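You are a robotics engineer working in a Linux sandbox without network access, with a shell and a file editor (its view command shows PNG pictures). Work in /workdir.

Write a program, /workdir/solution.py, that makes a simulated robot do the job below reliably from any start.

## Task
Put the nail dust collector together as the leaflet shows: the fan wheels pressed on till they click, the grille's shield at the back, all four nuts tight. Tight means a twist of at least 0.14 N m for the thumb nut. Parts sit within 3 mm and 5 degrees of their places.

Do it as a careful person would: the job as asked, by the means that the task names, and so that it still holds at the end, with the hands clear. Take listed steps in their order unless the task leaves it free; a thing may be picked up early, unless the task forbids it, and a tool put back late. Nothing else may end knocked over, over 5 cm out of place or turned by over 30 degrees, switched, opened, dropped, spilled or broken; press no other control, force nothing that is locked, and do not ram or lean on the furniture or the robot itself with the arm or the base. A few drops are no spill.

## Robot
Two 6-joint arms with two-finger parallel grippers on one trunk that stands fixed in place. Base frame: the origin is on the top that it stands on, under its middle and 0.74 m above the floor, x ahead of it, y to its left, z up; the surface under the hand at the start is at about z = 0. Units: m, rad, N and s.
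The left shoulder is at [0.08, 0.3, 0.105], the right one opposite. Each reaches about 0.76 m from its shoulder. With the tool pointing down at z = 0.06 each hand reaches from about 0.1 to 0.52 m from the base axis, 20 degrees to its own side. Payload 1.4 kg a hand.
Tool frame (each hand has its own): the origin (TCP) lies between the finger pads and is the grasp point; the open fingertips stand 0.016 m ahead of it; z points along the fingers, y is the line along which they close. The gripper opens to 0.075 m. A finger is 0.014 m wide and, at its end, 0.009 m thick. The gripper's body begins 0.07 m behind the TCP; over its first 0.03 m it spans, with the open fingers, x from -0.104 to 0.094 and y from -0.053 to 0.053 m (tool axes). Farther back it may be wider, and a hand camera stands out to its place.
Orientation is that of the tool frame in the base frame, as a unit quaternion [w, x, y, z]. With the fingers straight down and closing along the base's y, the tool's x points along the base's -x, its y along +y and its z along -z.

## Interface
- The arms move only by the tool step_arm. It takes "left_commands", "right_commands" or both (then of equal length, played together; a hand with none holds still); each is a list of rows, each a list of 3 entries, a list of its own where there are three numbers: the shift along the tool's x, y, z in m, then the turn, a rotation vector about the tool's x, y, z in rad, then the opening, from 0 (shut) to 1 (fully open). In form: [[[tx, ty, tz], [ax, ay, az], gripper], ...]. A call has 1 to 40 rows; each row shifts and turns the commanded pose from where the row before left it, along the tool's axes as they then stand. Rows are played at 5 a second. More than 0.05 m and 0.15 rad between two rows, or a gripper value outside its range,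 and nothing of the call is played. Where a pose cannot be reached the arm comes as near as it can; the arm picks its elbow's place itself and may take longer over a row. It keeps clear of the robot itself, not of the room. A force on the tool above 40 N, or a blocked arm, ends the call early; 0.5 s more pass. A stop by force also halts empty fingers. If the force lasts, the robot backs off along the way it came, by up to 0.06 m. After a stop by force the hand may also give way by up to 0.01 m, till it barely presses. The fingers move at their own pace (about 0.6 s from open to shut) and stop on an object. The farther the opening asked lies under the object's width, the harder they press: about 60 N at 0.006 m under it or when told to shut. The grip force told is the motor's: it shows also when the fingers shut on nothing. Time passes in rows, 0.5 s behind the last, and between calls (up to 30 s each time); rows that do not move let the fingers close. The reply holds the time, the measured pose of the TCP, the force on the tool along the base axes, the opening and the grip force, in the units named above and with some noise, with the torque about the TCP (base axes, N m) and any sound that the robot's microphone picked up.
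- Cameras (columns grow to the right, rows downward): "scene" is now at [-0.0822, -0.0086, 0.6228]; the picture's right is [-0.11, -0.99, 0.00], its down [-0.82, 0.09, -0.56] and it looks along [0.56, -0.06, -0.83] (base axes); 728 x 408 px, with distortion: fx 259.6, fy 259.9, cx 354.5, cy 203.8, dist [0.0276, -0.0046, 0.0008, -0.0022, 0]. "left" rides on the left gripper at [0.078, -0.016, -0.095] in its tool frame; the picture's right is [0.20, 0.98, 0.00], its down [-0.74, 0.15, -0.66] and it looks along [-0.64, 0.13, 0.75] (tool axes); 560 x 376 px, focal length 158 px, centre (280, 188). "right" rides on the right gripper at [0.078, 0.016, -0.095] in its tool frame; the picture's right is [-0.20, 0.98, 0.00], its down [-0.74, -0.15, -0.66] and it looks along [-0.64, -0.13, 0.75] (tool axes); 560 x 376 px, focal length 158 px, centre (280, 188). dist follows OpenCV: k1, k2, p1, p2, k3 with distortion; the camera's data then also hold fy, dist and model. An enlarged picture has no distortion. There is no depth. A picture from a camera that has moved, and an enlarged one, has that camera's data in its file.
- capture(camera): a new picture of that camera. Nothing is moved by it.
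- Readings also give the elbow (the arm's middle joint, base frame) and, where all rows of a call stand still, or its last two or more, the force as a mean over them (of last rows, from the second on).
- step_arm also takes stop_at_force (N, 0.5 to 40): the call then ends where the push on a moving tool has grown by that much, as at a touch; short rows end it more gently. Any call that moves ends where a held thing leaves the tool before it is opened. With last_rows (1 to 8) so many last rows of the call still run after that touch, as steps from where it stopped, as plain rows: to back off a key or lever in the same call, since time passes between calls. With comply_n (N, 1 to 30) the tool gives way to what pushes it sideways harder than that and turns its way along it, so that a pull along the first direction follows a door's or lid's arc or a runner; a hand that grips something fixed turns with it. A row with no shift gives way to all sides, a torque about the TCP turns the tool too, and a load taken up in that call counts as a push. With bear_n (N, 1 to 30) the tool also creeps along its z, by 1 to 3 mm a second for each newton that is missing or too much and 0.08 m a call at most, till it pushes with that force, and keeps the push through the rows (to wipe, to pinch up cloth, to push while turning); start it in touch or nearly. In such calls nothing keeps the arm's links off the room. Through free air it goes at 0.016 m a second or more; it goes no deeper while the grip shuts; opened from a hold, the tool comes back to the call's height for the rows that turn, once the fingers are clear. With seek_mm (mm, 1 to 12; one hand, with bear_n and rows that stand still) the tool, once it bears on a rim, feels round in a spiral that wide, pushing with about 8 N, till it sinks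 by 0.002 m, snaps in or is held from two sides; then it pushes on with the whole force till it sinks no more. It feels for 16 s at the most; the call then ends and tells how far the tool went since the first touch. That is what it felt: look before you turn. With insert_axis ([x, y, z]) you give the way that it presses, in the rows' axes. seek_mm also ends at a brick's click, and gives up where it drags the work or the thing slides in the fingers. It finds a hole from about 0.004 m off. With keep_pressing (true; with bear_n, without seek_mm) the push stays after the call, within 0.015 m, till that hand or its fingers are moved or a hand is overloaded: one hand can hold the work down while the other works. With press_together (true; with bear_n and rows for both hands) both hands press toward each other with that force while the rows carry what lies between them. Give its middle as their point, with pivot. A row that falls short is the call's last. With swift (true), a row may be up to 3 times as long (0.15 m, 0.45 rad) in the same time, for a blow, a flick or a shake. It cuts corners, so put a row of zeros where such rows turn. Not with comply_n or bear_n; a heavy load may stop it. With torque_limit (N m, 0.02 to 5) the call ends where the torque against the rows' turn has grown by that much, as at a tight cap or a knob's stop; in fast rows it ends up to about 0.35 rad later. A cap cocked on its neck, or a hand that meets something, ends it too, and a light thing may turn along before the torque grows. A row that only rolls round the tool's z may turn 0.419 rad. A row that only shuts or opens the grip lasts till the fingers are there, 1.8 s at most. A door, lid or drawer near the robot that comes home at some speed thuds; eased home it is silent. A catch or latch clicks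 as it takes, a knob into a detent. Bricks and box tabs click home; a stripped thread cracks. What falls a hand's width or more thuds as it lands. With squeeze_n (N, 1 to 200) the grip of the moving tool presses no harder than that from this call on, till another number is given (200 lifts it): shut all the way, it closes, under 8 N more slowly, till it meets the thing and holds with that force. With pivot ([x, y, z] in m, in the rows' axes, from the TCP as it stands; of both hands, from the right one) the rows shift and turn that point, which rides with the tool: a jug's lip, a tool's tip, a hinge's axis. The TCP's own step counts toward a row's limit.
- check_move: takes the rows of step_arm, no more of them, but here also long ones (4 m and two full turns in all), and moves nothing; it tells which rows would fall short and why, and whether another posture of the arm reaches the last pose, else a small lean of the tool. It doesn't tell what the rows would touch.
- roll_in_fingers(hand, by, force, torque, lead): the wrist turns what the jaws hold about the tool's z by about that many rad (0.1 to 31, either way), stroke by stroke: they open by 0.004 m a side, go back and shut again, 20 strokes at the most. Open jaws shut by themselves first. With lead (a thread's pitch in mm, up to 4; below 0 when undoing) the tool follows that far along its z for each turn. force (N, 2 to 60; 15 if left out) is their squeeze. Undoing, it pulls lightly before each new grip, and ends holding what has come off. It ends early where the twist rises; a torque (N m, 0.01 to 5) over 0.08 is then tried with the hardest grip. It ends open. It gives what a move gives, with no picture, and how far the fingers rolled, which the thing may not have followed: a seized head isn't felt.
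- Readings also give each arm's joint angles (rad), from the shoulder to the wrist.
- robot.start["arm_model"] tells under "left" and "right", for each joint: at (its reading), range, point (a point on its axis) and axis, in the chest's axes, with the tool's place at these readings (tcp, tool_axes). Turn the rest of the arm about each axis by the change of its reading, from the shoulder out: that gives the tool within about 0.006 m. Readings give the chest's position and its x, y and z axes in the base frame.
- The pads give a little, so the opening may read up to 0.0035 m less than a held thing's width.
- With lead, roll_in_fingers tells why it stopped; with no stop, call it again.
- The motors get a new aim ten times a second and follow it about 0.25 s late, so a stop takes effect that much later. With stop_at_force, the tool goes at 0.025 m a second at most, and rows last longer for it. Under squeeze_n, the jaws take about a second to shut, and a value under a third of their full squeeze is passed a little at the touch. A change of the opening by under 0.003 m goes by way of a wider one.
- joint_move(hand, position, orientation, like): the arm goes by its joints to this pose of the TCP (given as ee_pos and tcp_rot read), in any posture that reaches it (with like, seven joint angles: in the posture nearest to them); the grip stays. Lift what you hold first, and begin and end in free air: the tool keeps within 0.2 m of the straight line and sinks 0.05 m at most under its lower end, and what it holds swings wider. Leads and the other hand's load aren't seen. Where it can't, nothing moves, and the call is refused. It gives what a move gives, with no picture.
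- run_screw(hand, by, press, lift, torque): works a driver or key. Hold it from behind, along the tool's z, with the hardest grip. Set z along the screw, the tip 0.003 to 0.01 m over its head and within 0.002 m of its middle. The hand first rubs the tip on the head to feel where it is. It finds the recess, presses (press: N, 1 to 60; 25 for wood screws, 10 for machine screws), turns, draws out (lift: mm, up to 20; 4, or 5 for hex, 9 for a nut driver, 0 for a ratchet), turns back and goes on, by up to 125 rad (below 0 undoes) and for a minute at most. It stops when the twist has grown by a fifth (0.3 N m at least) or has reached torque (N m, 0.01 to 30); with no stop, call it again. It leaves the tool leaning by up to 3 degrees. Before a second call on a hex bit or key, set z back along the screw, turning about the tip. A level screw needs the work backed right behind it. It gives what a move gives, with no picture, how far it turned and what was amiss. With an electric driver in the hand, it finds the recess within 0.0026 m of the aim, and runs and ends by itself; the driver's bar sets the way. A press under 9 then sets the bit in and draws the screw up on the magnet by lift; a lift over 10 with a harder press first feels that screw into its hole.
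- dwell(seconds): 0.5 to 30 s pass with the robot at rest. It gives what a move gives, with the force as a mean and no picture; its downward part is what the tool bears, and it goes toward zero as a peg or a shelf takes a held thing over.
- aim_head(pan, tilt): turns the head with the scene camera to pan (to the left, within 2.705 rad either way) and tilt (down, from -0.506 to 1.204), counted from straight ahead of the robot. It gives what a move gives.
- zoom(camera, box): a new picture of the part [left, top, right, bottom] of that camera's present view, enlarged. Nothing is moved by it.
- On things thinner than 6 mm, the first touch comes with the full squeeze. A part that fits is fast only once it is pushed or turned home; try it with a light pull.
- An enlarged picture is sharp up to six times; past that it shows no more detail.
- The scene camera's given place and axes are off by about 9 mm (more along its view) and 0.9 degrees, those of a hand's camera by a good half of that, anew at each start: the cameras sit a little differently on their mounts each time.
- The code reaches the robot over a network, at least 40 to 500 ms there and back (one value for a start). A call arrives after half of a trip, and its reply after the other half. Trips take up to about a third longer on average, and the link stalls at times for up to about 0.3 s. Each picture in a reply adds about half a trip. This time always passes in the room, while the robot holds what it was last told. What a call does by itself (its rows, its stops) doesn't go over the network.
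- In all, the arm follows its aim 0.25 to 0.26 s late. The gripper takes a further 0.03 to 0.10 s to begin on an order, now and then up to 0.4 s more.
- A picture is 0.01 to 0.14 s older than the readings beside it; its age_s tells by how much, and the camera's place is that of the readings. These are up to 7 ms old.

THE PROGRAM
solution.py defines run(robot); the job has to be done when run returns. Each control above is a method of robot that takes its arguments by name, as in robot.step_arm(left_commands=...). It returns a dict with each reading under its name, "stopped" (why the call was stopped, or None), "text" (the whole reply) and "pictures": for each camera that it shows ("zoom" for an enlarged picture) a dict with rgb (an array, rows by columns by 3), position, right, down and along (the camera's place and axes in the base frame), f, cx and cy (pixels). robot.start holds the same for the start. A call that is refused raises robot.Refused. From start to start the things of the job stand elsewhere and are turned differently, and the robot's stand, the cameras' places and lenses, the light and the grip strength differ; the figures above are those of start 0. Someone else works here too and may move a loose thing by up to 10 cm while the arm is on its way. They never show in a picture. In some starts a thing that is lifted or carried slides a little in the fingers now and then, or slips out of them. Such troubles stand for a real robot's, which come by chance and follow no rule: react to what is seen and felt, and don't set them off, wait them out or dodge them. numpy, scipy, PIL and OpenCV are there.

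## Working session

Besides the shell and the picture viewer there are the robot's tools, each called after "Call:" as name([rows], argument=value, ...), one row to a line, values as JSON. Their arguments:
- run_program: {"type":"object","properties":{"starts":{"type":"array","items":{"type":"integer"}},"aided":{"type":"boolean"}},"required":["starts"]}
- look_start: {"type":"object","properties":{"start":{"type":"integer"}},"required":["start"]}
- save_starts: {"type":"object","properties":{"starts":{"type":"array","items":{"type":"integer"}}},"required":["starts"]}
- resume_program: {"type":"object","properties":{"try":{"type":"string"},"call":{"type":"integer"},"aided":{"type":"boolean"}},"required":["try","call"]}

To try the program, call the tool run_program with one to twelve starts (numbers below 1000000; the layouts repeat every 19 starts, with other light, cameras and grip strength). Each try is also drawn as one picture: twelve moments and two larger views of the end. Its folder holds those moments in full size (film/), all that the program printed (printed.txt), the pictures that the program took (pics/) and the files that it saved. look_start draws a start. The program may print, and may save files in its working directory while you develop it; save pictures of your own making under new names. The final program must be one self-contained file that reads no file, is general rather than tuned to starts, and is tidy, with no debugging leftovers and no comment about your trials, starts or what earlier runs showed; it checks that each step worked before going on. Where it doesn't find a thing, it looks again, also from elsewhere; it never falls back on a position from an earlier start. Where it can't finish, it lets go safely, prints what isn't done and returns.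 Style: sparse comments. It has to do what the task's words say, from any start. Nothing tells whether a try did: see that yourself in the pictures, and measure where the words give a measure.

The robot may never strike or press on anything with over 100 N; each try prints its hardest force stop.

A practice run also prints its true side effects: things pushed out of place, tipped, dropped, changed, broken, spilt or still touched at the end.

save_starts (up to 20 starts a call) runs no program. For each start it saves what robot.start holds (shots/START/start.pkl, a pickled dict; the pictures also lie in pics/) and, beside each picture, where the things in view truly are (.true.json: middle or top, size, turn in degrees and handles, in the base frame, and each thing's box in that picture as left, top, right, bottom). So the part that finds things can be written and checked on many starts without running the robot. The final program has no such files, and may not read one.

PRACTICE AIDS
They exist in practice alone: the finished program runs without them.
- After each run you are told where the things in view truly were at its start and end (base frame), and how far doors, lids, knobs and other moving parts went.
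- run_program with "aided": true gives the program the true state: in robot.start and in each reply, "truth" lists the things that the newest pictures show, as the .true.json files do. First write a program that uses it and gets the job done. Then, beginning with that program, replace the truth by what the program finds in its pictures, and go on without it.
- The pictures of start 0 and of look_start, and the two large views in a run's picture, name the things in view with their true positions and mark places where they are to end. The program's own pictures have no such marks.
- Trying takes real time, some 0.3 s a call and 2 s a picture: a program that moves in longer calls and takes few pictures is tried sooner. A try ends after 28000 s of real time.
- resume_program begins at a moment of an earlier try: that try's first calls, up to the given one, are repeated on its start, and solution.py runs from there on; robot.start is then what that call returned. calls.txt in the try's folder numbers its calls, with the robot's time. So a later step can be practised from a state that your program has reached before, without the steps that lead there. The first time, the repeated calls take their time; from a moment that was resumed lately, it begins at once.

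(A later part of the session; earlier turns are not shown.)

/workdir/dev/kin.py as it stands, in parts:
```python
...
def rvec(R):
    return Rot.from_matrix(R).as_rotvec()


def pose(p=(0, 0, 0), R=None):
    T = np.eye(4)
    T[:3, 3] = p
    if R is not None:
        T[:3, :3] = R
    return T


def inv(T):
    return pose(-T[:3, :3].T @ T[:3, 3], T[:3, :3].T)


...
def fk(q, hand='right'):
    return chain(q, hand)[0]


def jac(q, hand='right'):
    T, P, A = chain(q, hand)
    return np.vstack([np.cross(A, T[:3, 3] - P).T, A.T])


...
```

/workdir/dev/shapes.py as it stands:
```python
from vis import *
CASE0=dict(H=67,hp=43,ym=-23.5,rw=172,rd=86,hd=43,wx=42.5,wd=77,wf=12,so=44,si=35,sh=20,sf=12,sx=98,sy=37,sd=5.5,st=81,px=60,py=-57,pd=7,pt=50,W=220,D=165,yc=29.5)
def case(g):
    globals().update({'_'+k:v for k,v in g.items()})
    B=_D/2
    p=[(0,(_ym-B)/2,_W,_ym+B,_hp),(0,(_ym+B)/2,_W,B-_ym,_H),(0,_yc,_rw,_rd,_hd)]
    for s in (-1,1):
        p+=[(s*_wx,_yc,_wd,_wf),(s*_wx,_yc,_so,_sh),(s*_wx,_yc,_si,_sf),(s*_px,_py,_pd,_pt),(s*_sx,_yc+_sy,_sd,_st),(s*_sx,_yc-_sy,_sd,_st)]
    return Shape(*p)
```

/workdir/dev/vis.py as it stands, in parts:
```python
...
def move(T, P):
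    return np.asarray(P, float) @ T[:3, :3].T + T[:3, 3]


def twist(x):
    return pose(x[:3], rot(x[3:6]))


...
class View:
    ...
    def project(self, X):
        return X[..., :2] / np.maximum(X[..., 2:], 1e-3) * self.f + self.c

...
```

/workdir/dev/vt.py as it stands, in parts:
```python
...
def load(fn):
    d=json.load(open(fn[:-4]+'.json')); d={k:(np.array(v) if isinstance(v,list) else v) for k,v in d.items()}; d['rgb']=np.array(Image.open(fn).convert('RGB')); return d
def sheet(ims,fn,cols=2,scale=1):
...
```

View /workdir/view/a.png

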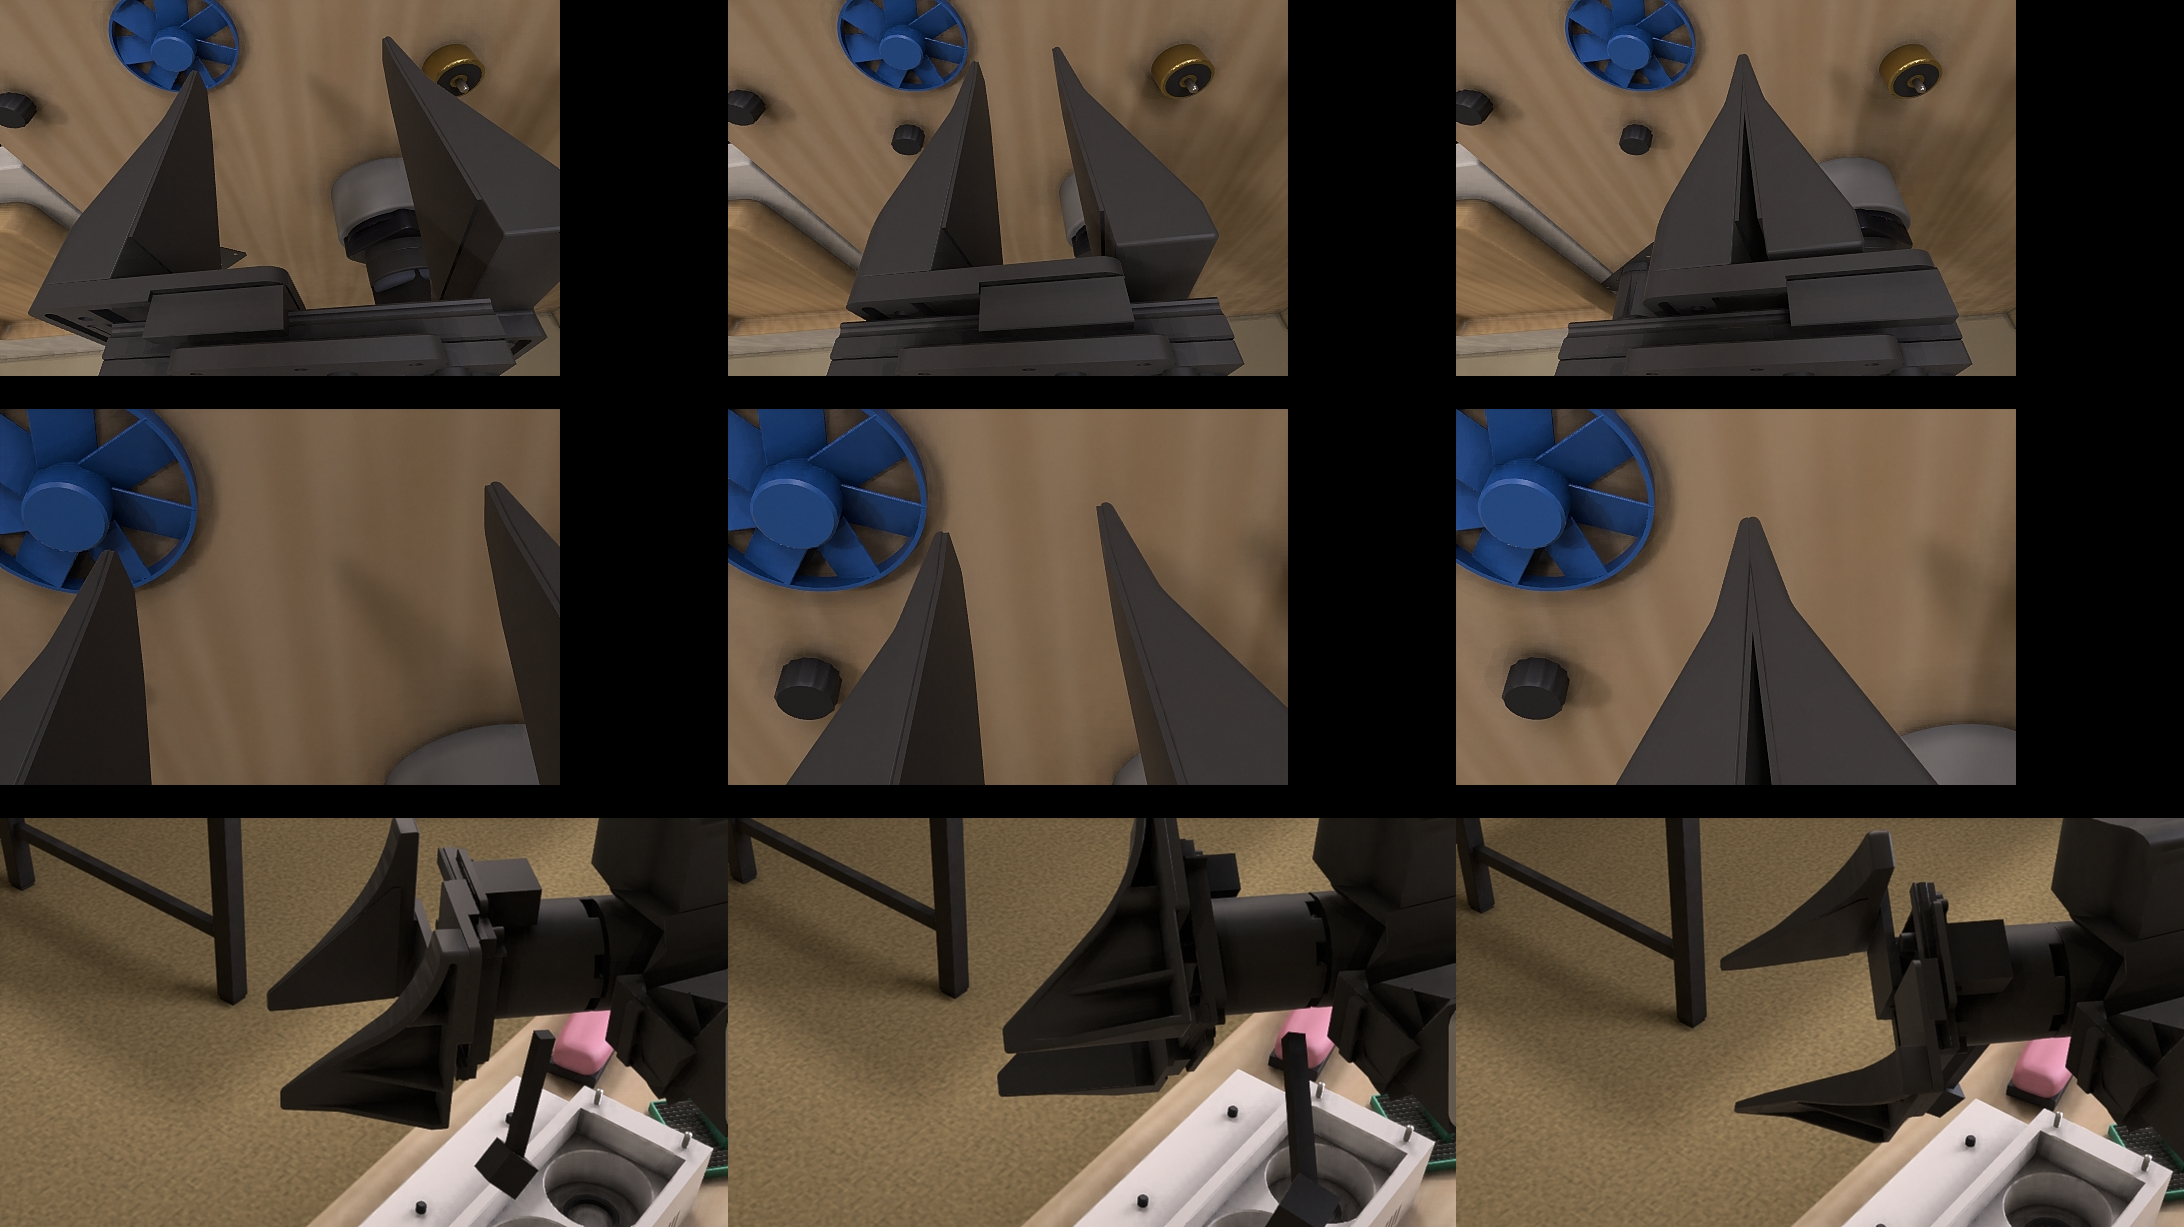

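```bash
cd /workdir; cat > dev/common.py <<'EOF'
import sys; sys.path.insert(0,'dev')
from ba import *; from vt import *
import pickle,time
np.set_printoptions(precision=2,suppress=True,linewidth=200)
CAM=pose([.078,.016,-.095],Rot.from_matrix(np.array([[-.2028,.9792,0],[-.7385,-.153,-.6567],[-.6431,-.133,.7541]]).T).as_matrix())@twist(np.array([.3,.35,-.27,.4,-.18,.08])*1e-3)
def rq(r):
    q=np.delete(r['right_joint angles'],2)
    for i in range(3):
        T=fk(q);J=jac(q);R=Rot.from_quat(np.roll(r['right_tcp_rot'],-1)).as_matrix()
        A=np.vstack([J[:3]/1e-4,J[3:]/6e-4,np.eye(6)/4e-4]);b=np.r_[(r['right_ee_pos']-T[:3,3])/1e-4,rvec(R@T[:3,:3].T)/6e-4,(np.delete(r['right_joint angles'],2)-q)/4e-4]
        q=q+np.linalg.lstsq(A,b,rcond=None)[0]
    return q
def shots(run):
    L=pickle.load(open(f'runs/{run}/log.pkl','rb'));fs=sorted(glob.glob(f'runs/{run}/pics/*.png'))[3:];out=[];last=L[0][2]
    for e in L[1:]:
        if 'right_ee_pos' in e[2]: last=e[2]
        for c in e[2]['pictures']: out.append((fs[len(out)],e[4],last,e[1]))
    return L,out
X7=np.r_[np.radians([-0.81,0.19,0.25,-0.24,-2.52,-1.01]),np.array([-6.01,0.03,4.99])/1e3,np.radians([-0.06,0.89,-0.5])]
X0=np.r_[np.radians([0.82,0.56,-0.57,-1.63,0.67,1.76]),np.array([7.13,0.27,-1.57])/1e3,np.radians([0.27,-1.01,1.33])]
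EOF
cat > dev/t.py <<'EOF'
from common import *
L,S=shots('008_start7');print([ (s[1],s[2]['right_finger_gap']) for s in S[:10:2]]);print(CAM.round(5).tolist())
V=[View(load(s[0])) for s in S[:10]];gap=[s[2]['right_finger_gap'] for s in S[:10]]
C=CAM@twist(X7[6:])
def tri(obs):
    def res(x): return np.concatenate([V[i].project(move(inv(C),[x[0],x[1]+sg*gap[i]/2,x[2]]))-u for i,sg,u in obs])
    o=least_squares(res,[0,0,0]);print(o.x*1000,np.abs(o.fun).max())
tri([(1,-1,(108,141)),(5,-1,(215,124)),(9,-1,(290,109))])
tri([(1,1,(495,74)),(5,1,(378,94)),(9,1,(298,108))])
tri([(1,-1,(134,179)),(5,-1,(233,161))])
tri([(5,-1,(165,223)),(9,-1,(259,204))])
tri([(5,1,(435,179)),(9,1,(336,196))])
tri([(0,-1,(80,218)),(4,-1,(151,216)),(8,-1,(209,208))])
tri([(4,1,(475,203)),(8,1,(395,215))])
tri([(4,1,(489,236)),(8,1,(406,243))])
tri([(0,-1,(30,313)),(4,-1,(119,305)),(8,-1,(189,300))])
z=[s[0] for s in S if s[1] and s[1][0]=='part']
sheet(z[0:16],'view/a.png',4,.8);sheet(z[16:],'view/b.png',4,.8)
EOF
cd /workdir; PYTHONPATH=dev python3 dev/t.py
```

```text
Traceback (most recent call last):
  File "/workdir/dev/t.py", line 1, in <module>
    from common import *
  File "/workdir/dev/common.py", line 2, in <module>
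    from ba import *; from vt import *
    ^^^^^^^^^^^^^^^^
  File "/workdir/dev/ba.py", line 1, in <module>
    from shapes import *
  File "/workdir/dev/shapes.py", line 1, in <module>
    from vis import *
  File "/workdir/dev/vis.py", line 2, in <module>
    import cv2
ModuleNotFoundError: No module named 'cv2'
```

View /workdir/view/a.png

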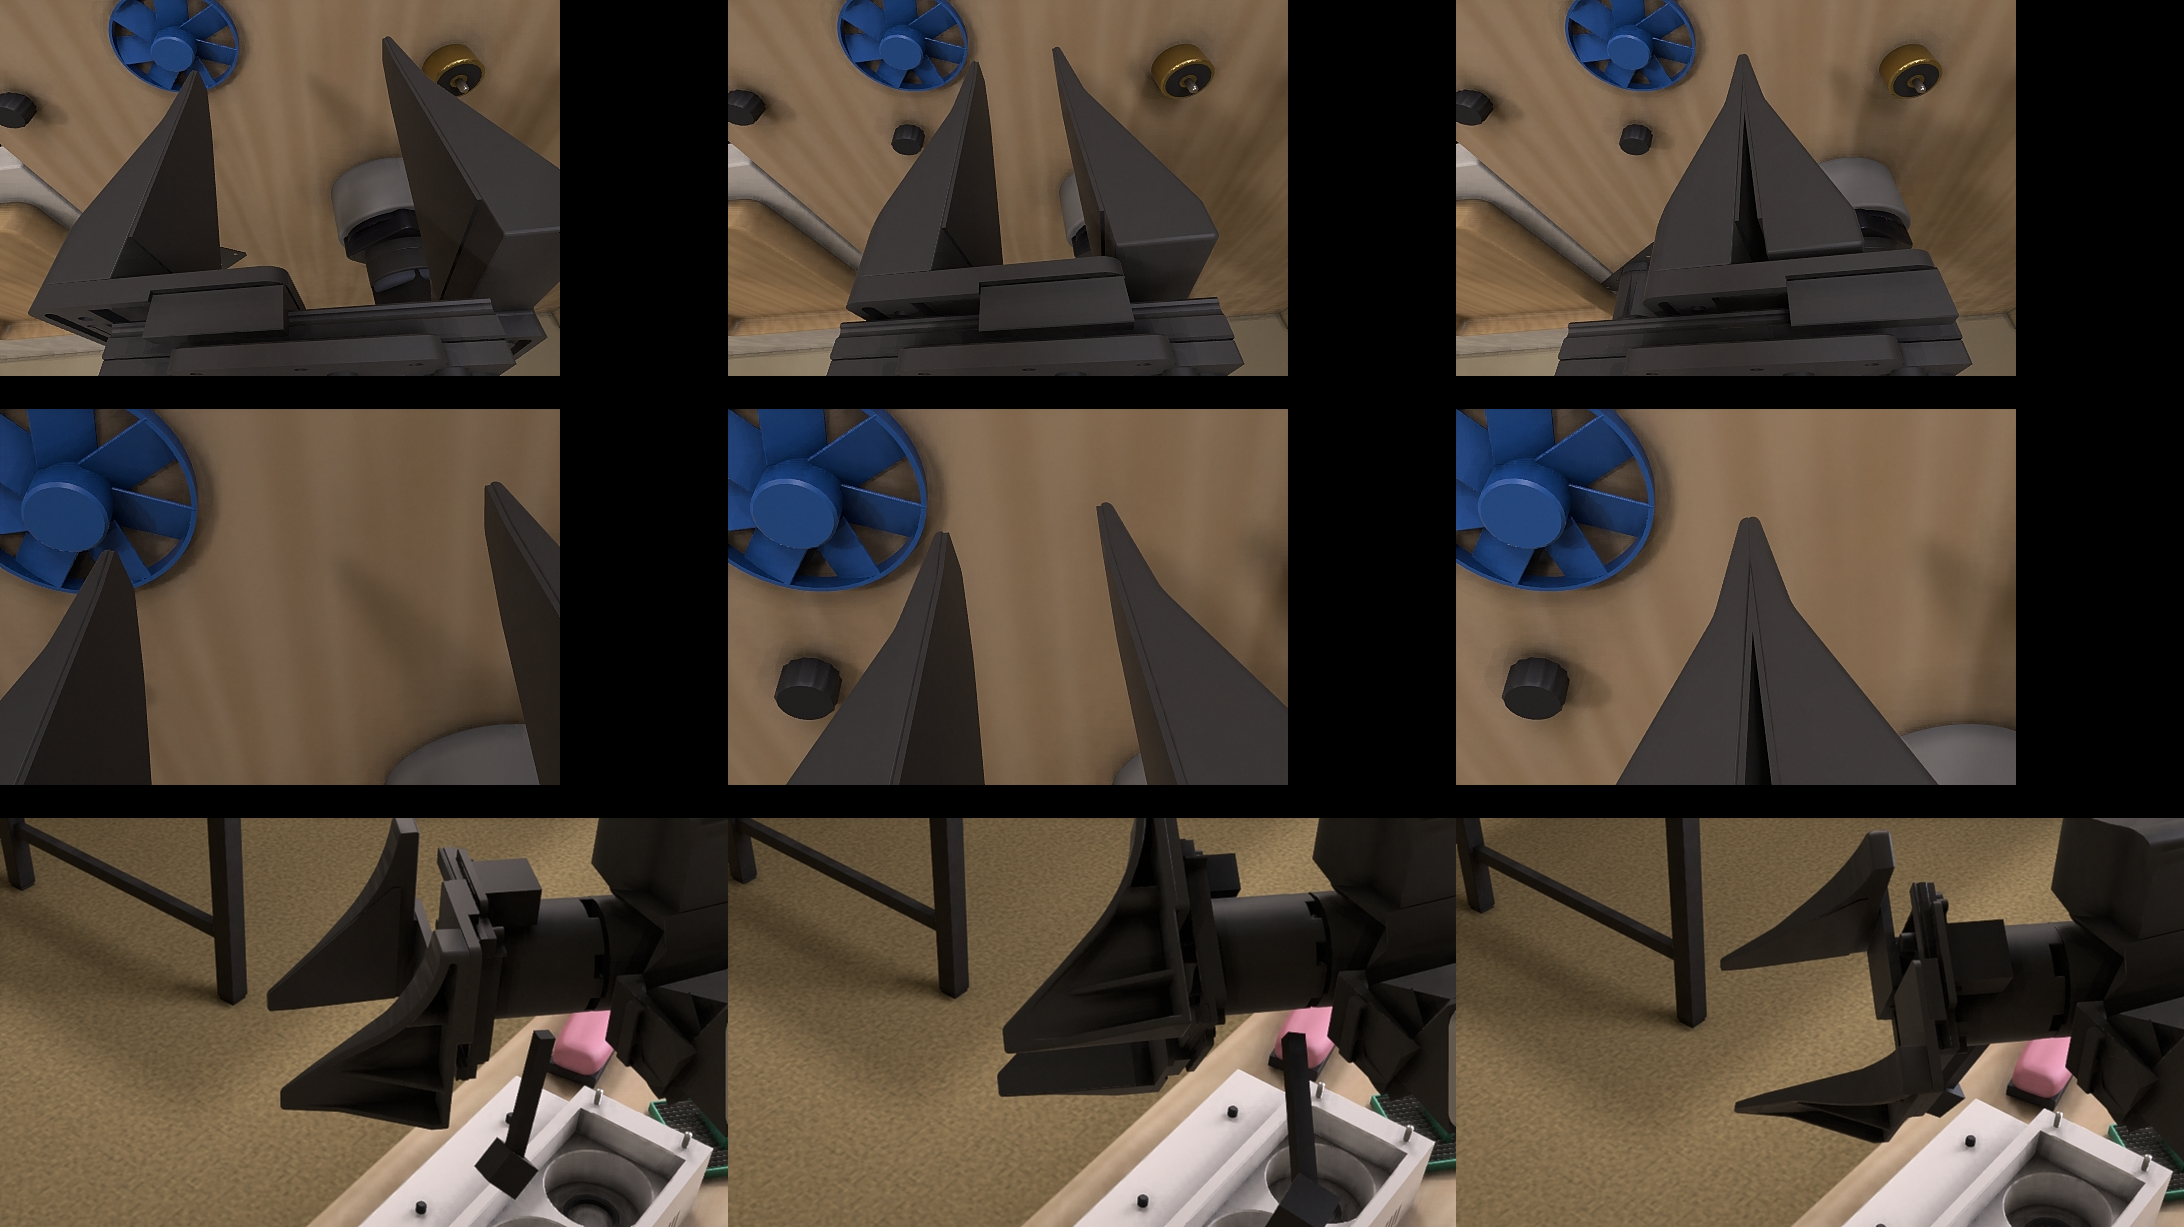

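View /workdir/view/b.png

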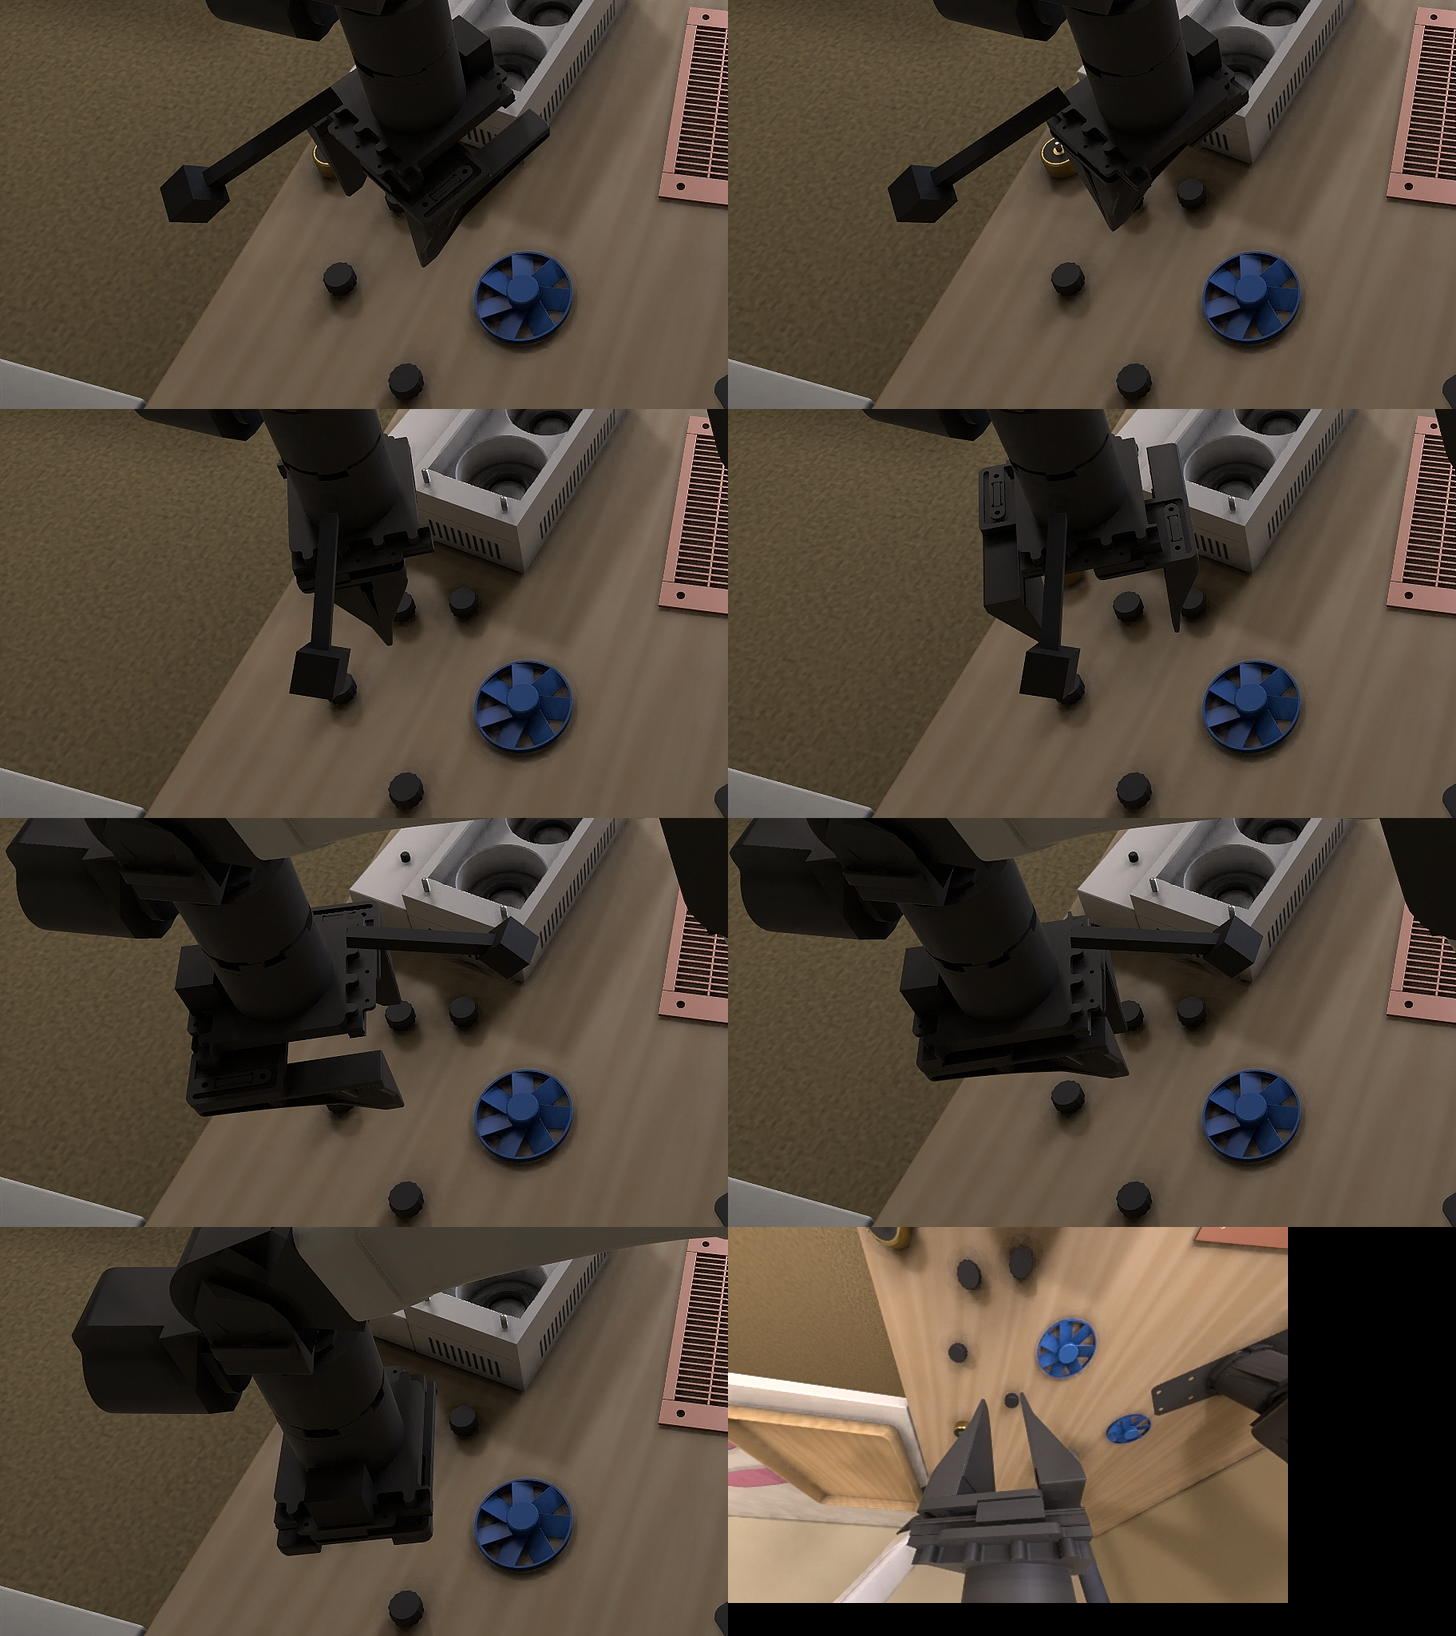

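```bash
cd /workdir; ls; ls dev runs view | head -100; cat dev/kin.py
```

```text
dev
pics
runs
shots
solution.py
start0
view
dev:
ba.py
base.py
common.py
e1.py
e2.py
e3.py
e4.py
e5.py
e6.py
k0.py
kin.py
log.py
shapes.py
t.py
t2.py
t3.py
t4.py
vis.py
vt.py

runs:
002_start0
003_start0
004_start0
005_start0
005_start1
005_start2
006_start0
006_start7
006_start9
007_start0
007_start7
008_start7
009_start2
009_start7

view:
a.png
b.png
cal.pkl
case.pkl
fits.pkl
m0.png
m1.png
m2.png
import numpy as np
from scipy.spatial.transform import Rotation as Rot

JP = np.array([[.06, 0, .064], [.08, 0, .105], [.08, 0, .369], [.325, 0, .429], [.3989, 0, .429], [.4343, 0, .429]])
JA = np.array([[0, 0, 1.], [0, 1, 0], [0, 1, 0], [0, 1, 0], [0, 0, -1], [1, 0, 0]])
Q0 = np.array([0, 0, np.pi / 2, 0, np.pi / 2, 0])
QLO = np.array([-2.583, -1.535, .035, -1.535, .035, -2.059])
QHI = np.array([3.019, 2.059, 3.054, 1.535, 3.106, 2.059])
SIDE = {'right': -.3, 'left': .3}
SIGN = {'right': np.ones(6), 'left': np.array([-1, 1, 1, 1, -1, -1.])}


def rot(v):
    v = np.asarray(v, float)
    a = np.sqrt(v @ v)
    if a < 1e-12:
        return np.eye(3)
    x, y, z = v / a
    K = np.array([[0, -z, y], [z, 0, -x], [-y, x, 0]])
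    return np.eye(3) + np.sin(a) * K + (1 - np.cos(a)) * K @ K


def rvec(R):
    return Rot.from_matrix(R).as_rotvec()


def pose(p=(0, 0, 0), R=None):
    T = np.eye(4)
    T[:3, 3] = p
    if R is not None:
        T[:3, :3] = R
    return T


def inv(T):
    return pose(-T[:3, :3].T @ T[:3, 3], T[:3, :3].T)


TOOL0 = pose([.5653, 0, .385], np.array([[0, 0, 1.], [0, 1, 0], [-1, 0, 0]]))


def chain(q, hand='right'):
    T = pose([0, SIDE[hand], 0])
    P, A = [], []
    for p, a, d in zip(JP, JA, q - Q0):
        P.append(T[:3, :3] @ p + T[:3, 3])
        A.append(T[:3, :3] @ a)
        R = rot(a * d)
        T = T @ pose(p - R @ p, R)
    return T @ TOOL0, np.array(P), np.array(A)


def fk(q, hand='right'):
    return chain(q, hand)[0]


def jac(q, hand='right'):
    T, P, A = chain(q, hand)
    return np.vstack([np.cross(A, T[:3, 3] - P).T, A.T])


def ik(T, hand='right', margin=0.0):
    p = T[:3, 3] - [0, SIDE[hand], 0]
    R = T[:3, :3]
    w = p - R @ [.044, 0, .1664]
    q1 = np.arctan2(w[1], w[0] - .06)
    Rl = rot([0, 0, -q1]) @ R @ TOOL0[:3, :3].T
    pitch = np.arctan2(-Rl[2, 0], Rl[0, 0])
    q5 = -np.arcsin(np.clip(Rl[1, 0], -1, 1))
    q6 = np.arctan2(-Rl[1, 2], Rl[1, 1])
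    r = np.hypot(w[0] - .06, w[1]) - .02 - .0739 * np.cos(pitch)
    z = w[2] - .105 + .0739 * np.sin(pitch)
    a, b = .264, np.hypot(.245, .06)
    c = (r * r + z * z - a * a - b * b) / (2 * a * b)
    if abs(c) > 1:
        return None
    bend = np.arccos(c)
    q2 = np.arctan2(r, z) - np.arctan2(b * np.sin(bend), a + b * c)
    q3 = bend + np.arctan2(.06, .245)
    q = np.array([q1, q2, q3, pitch - q2 - q3 + np.pi / 2, q5 + np.pi / 2, q6])
    if np.any(q < QLO + margin) or np.any(q > QHI - margin):
        return None
    return q
```

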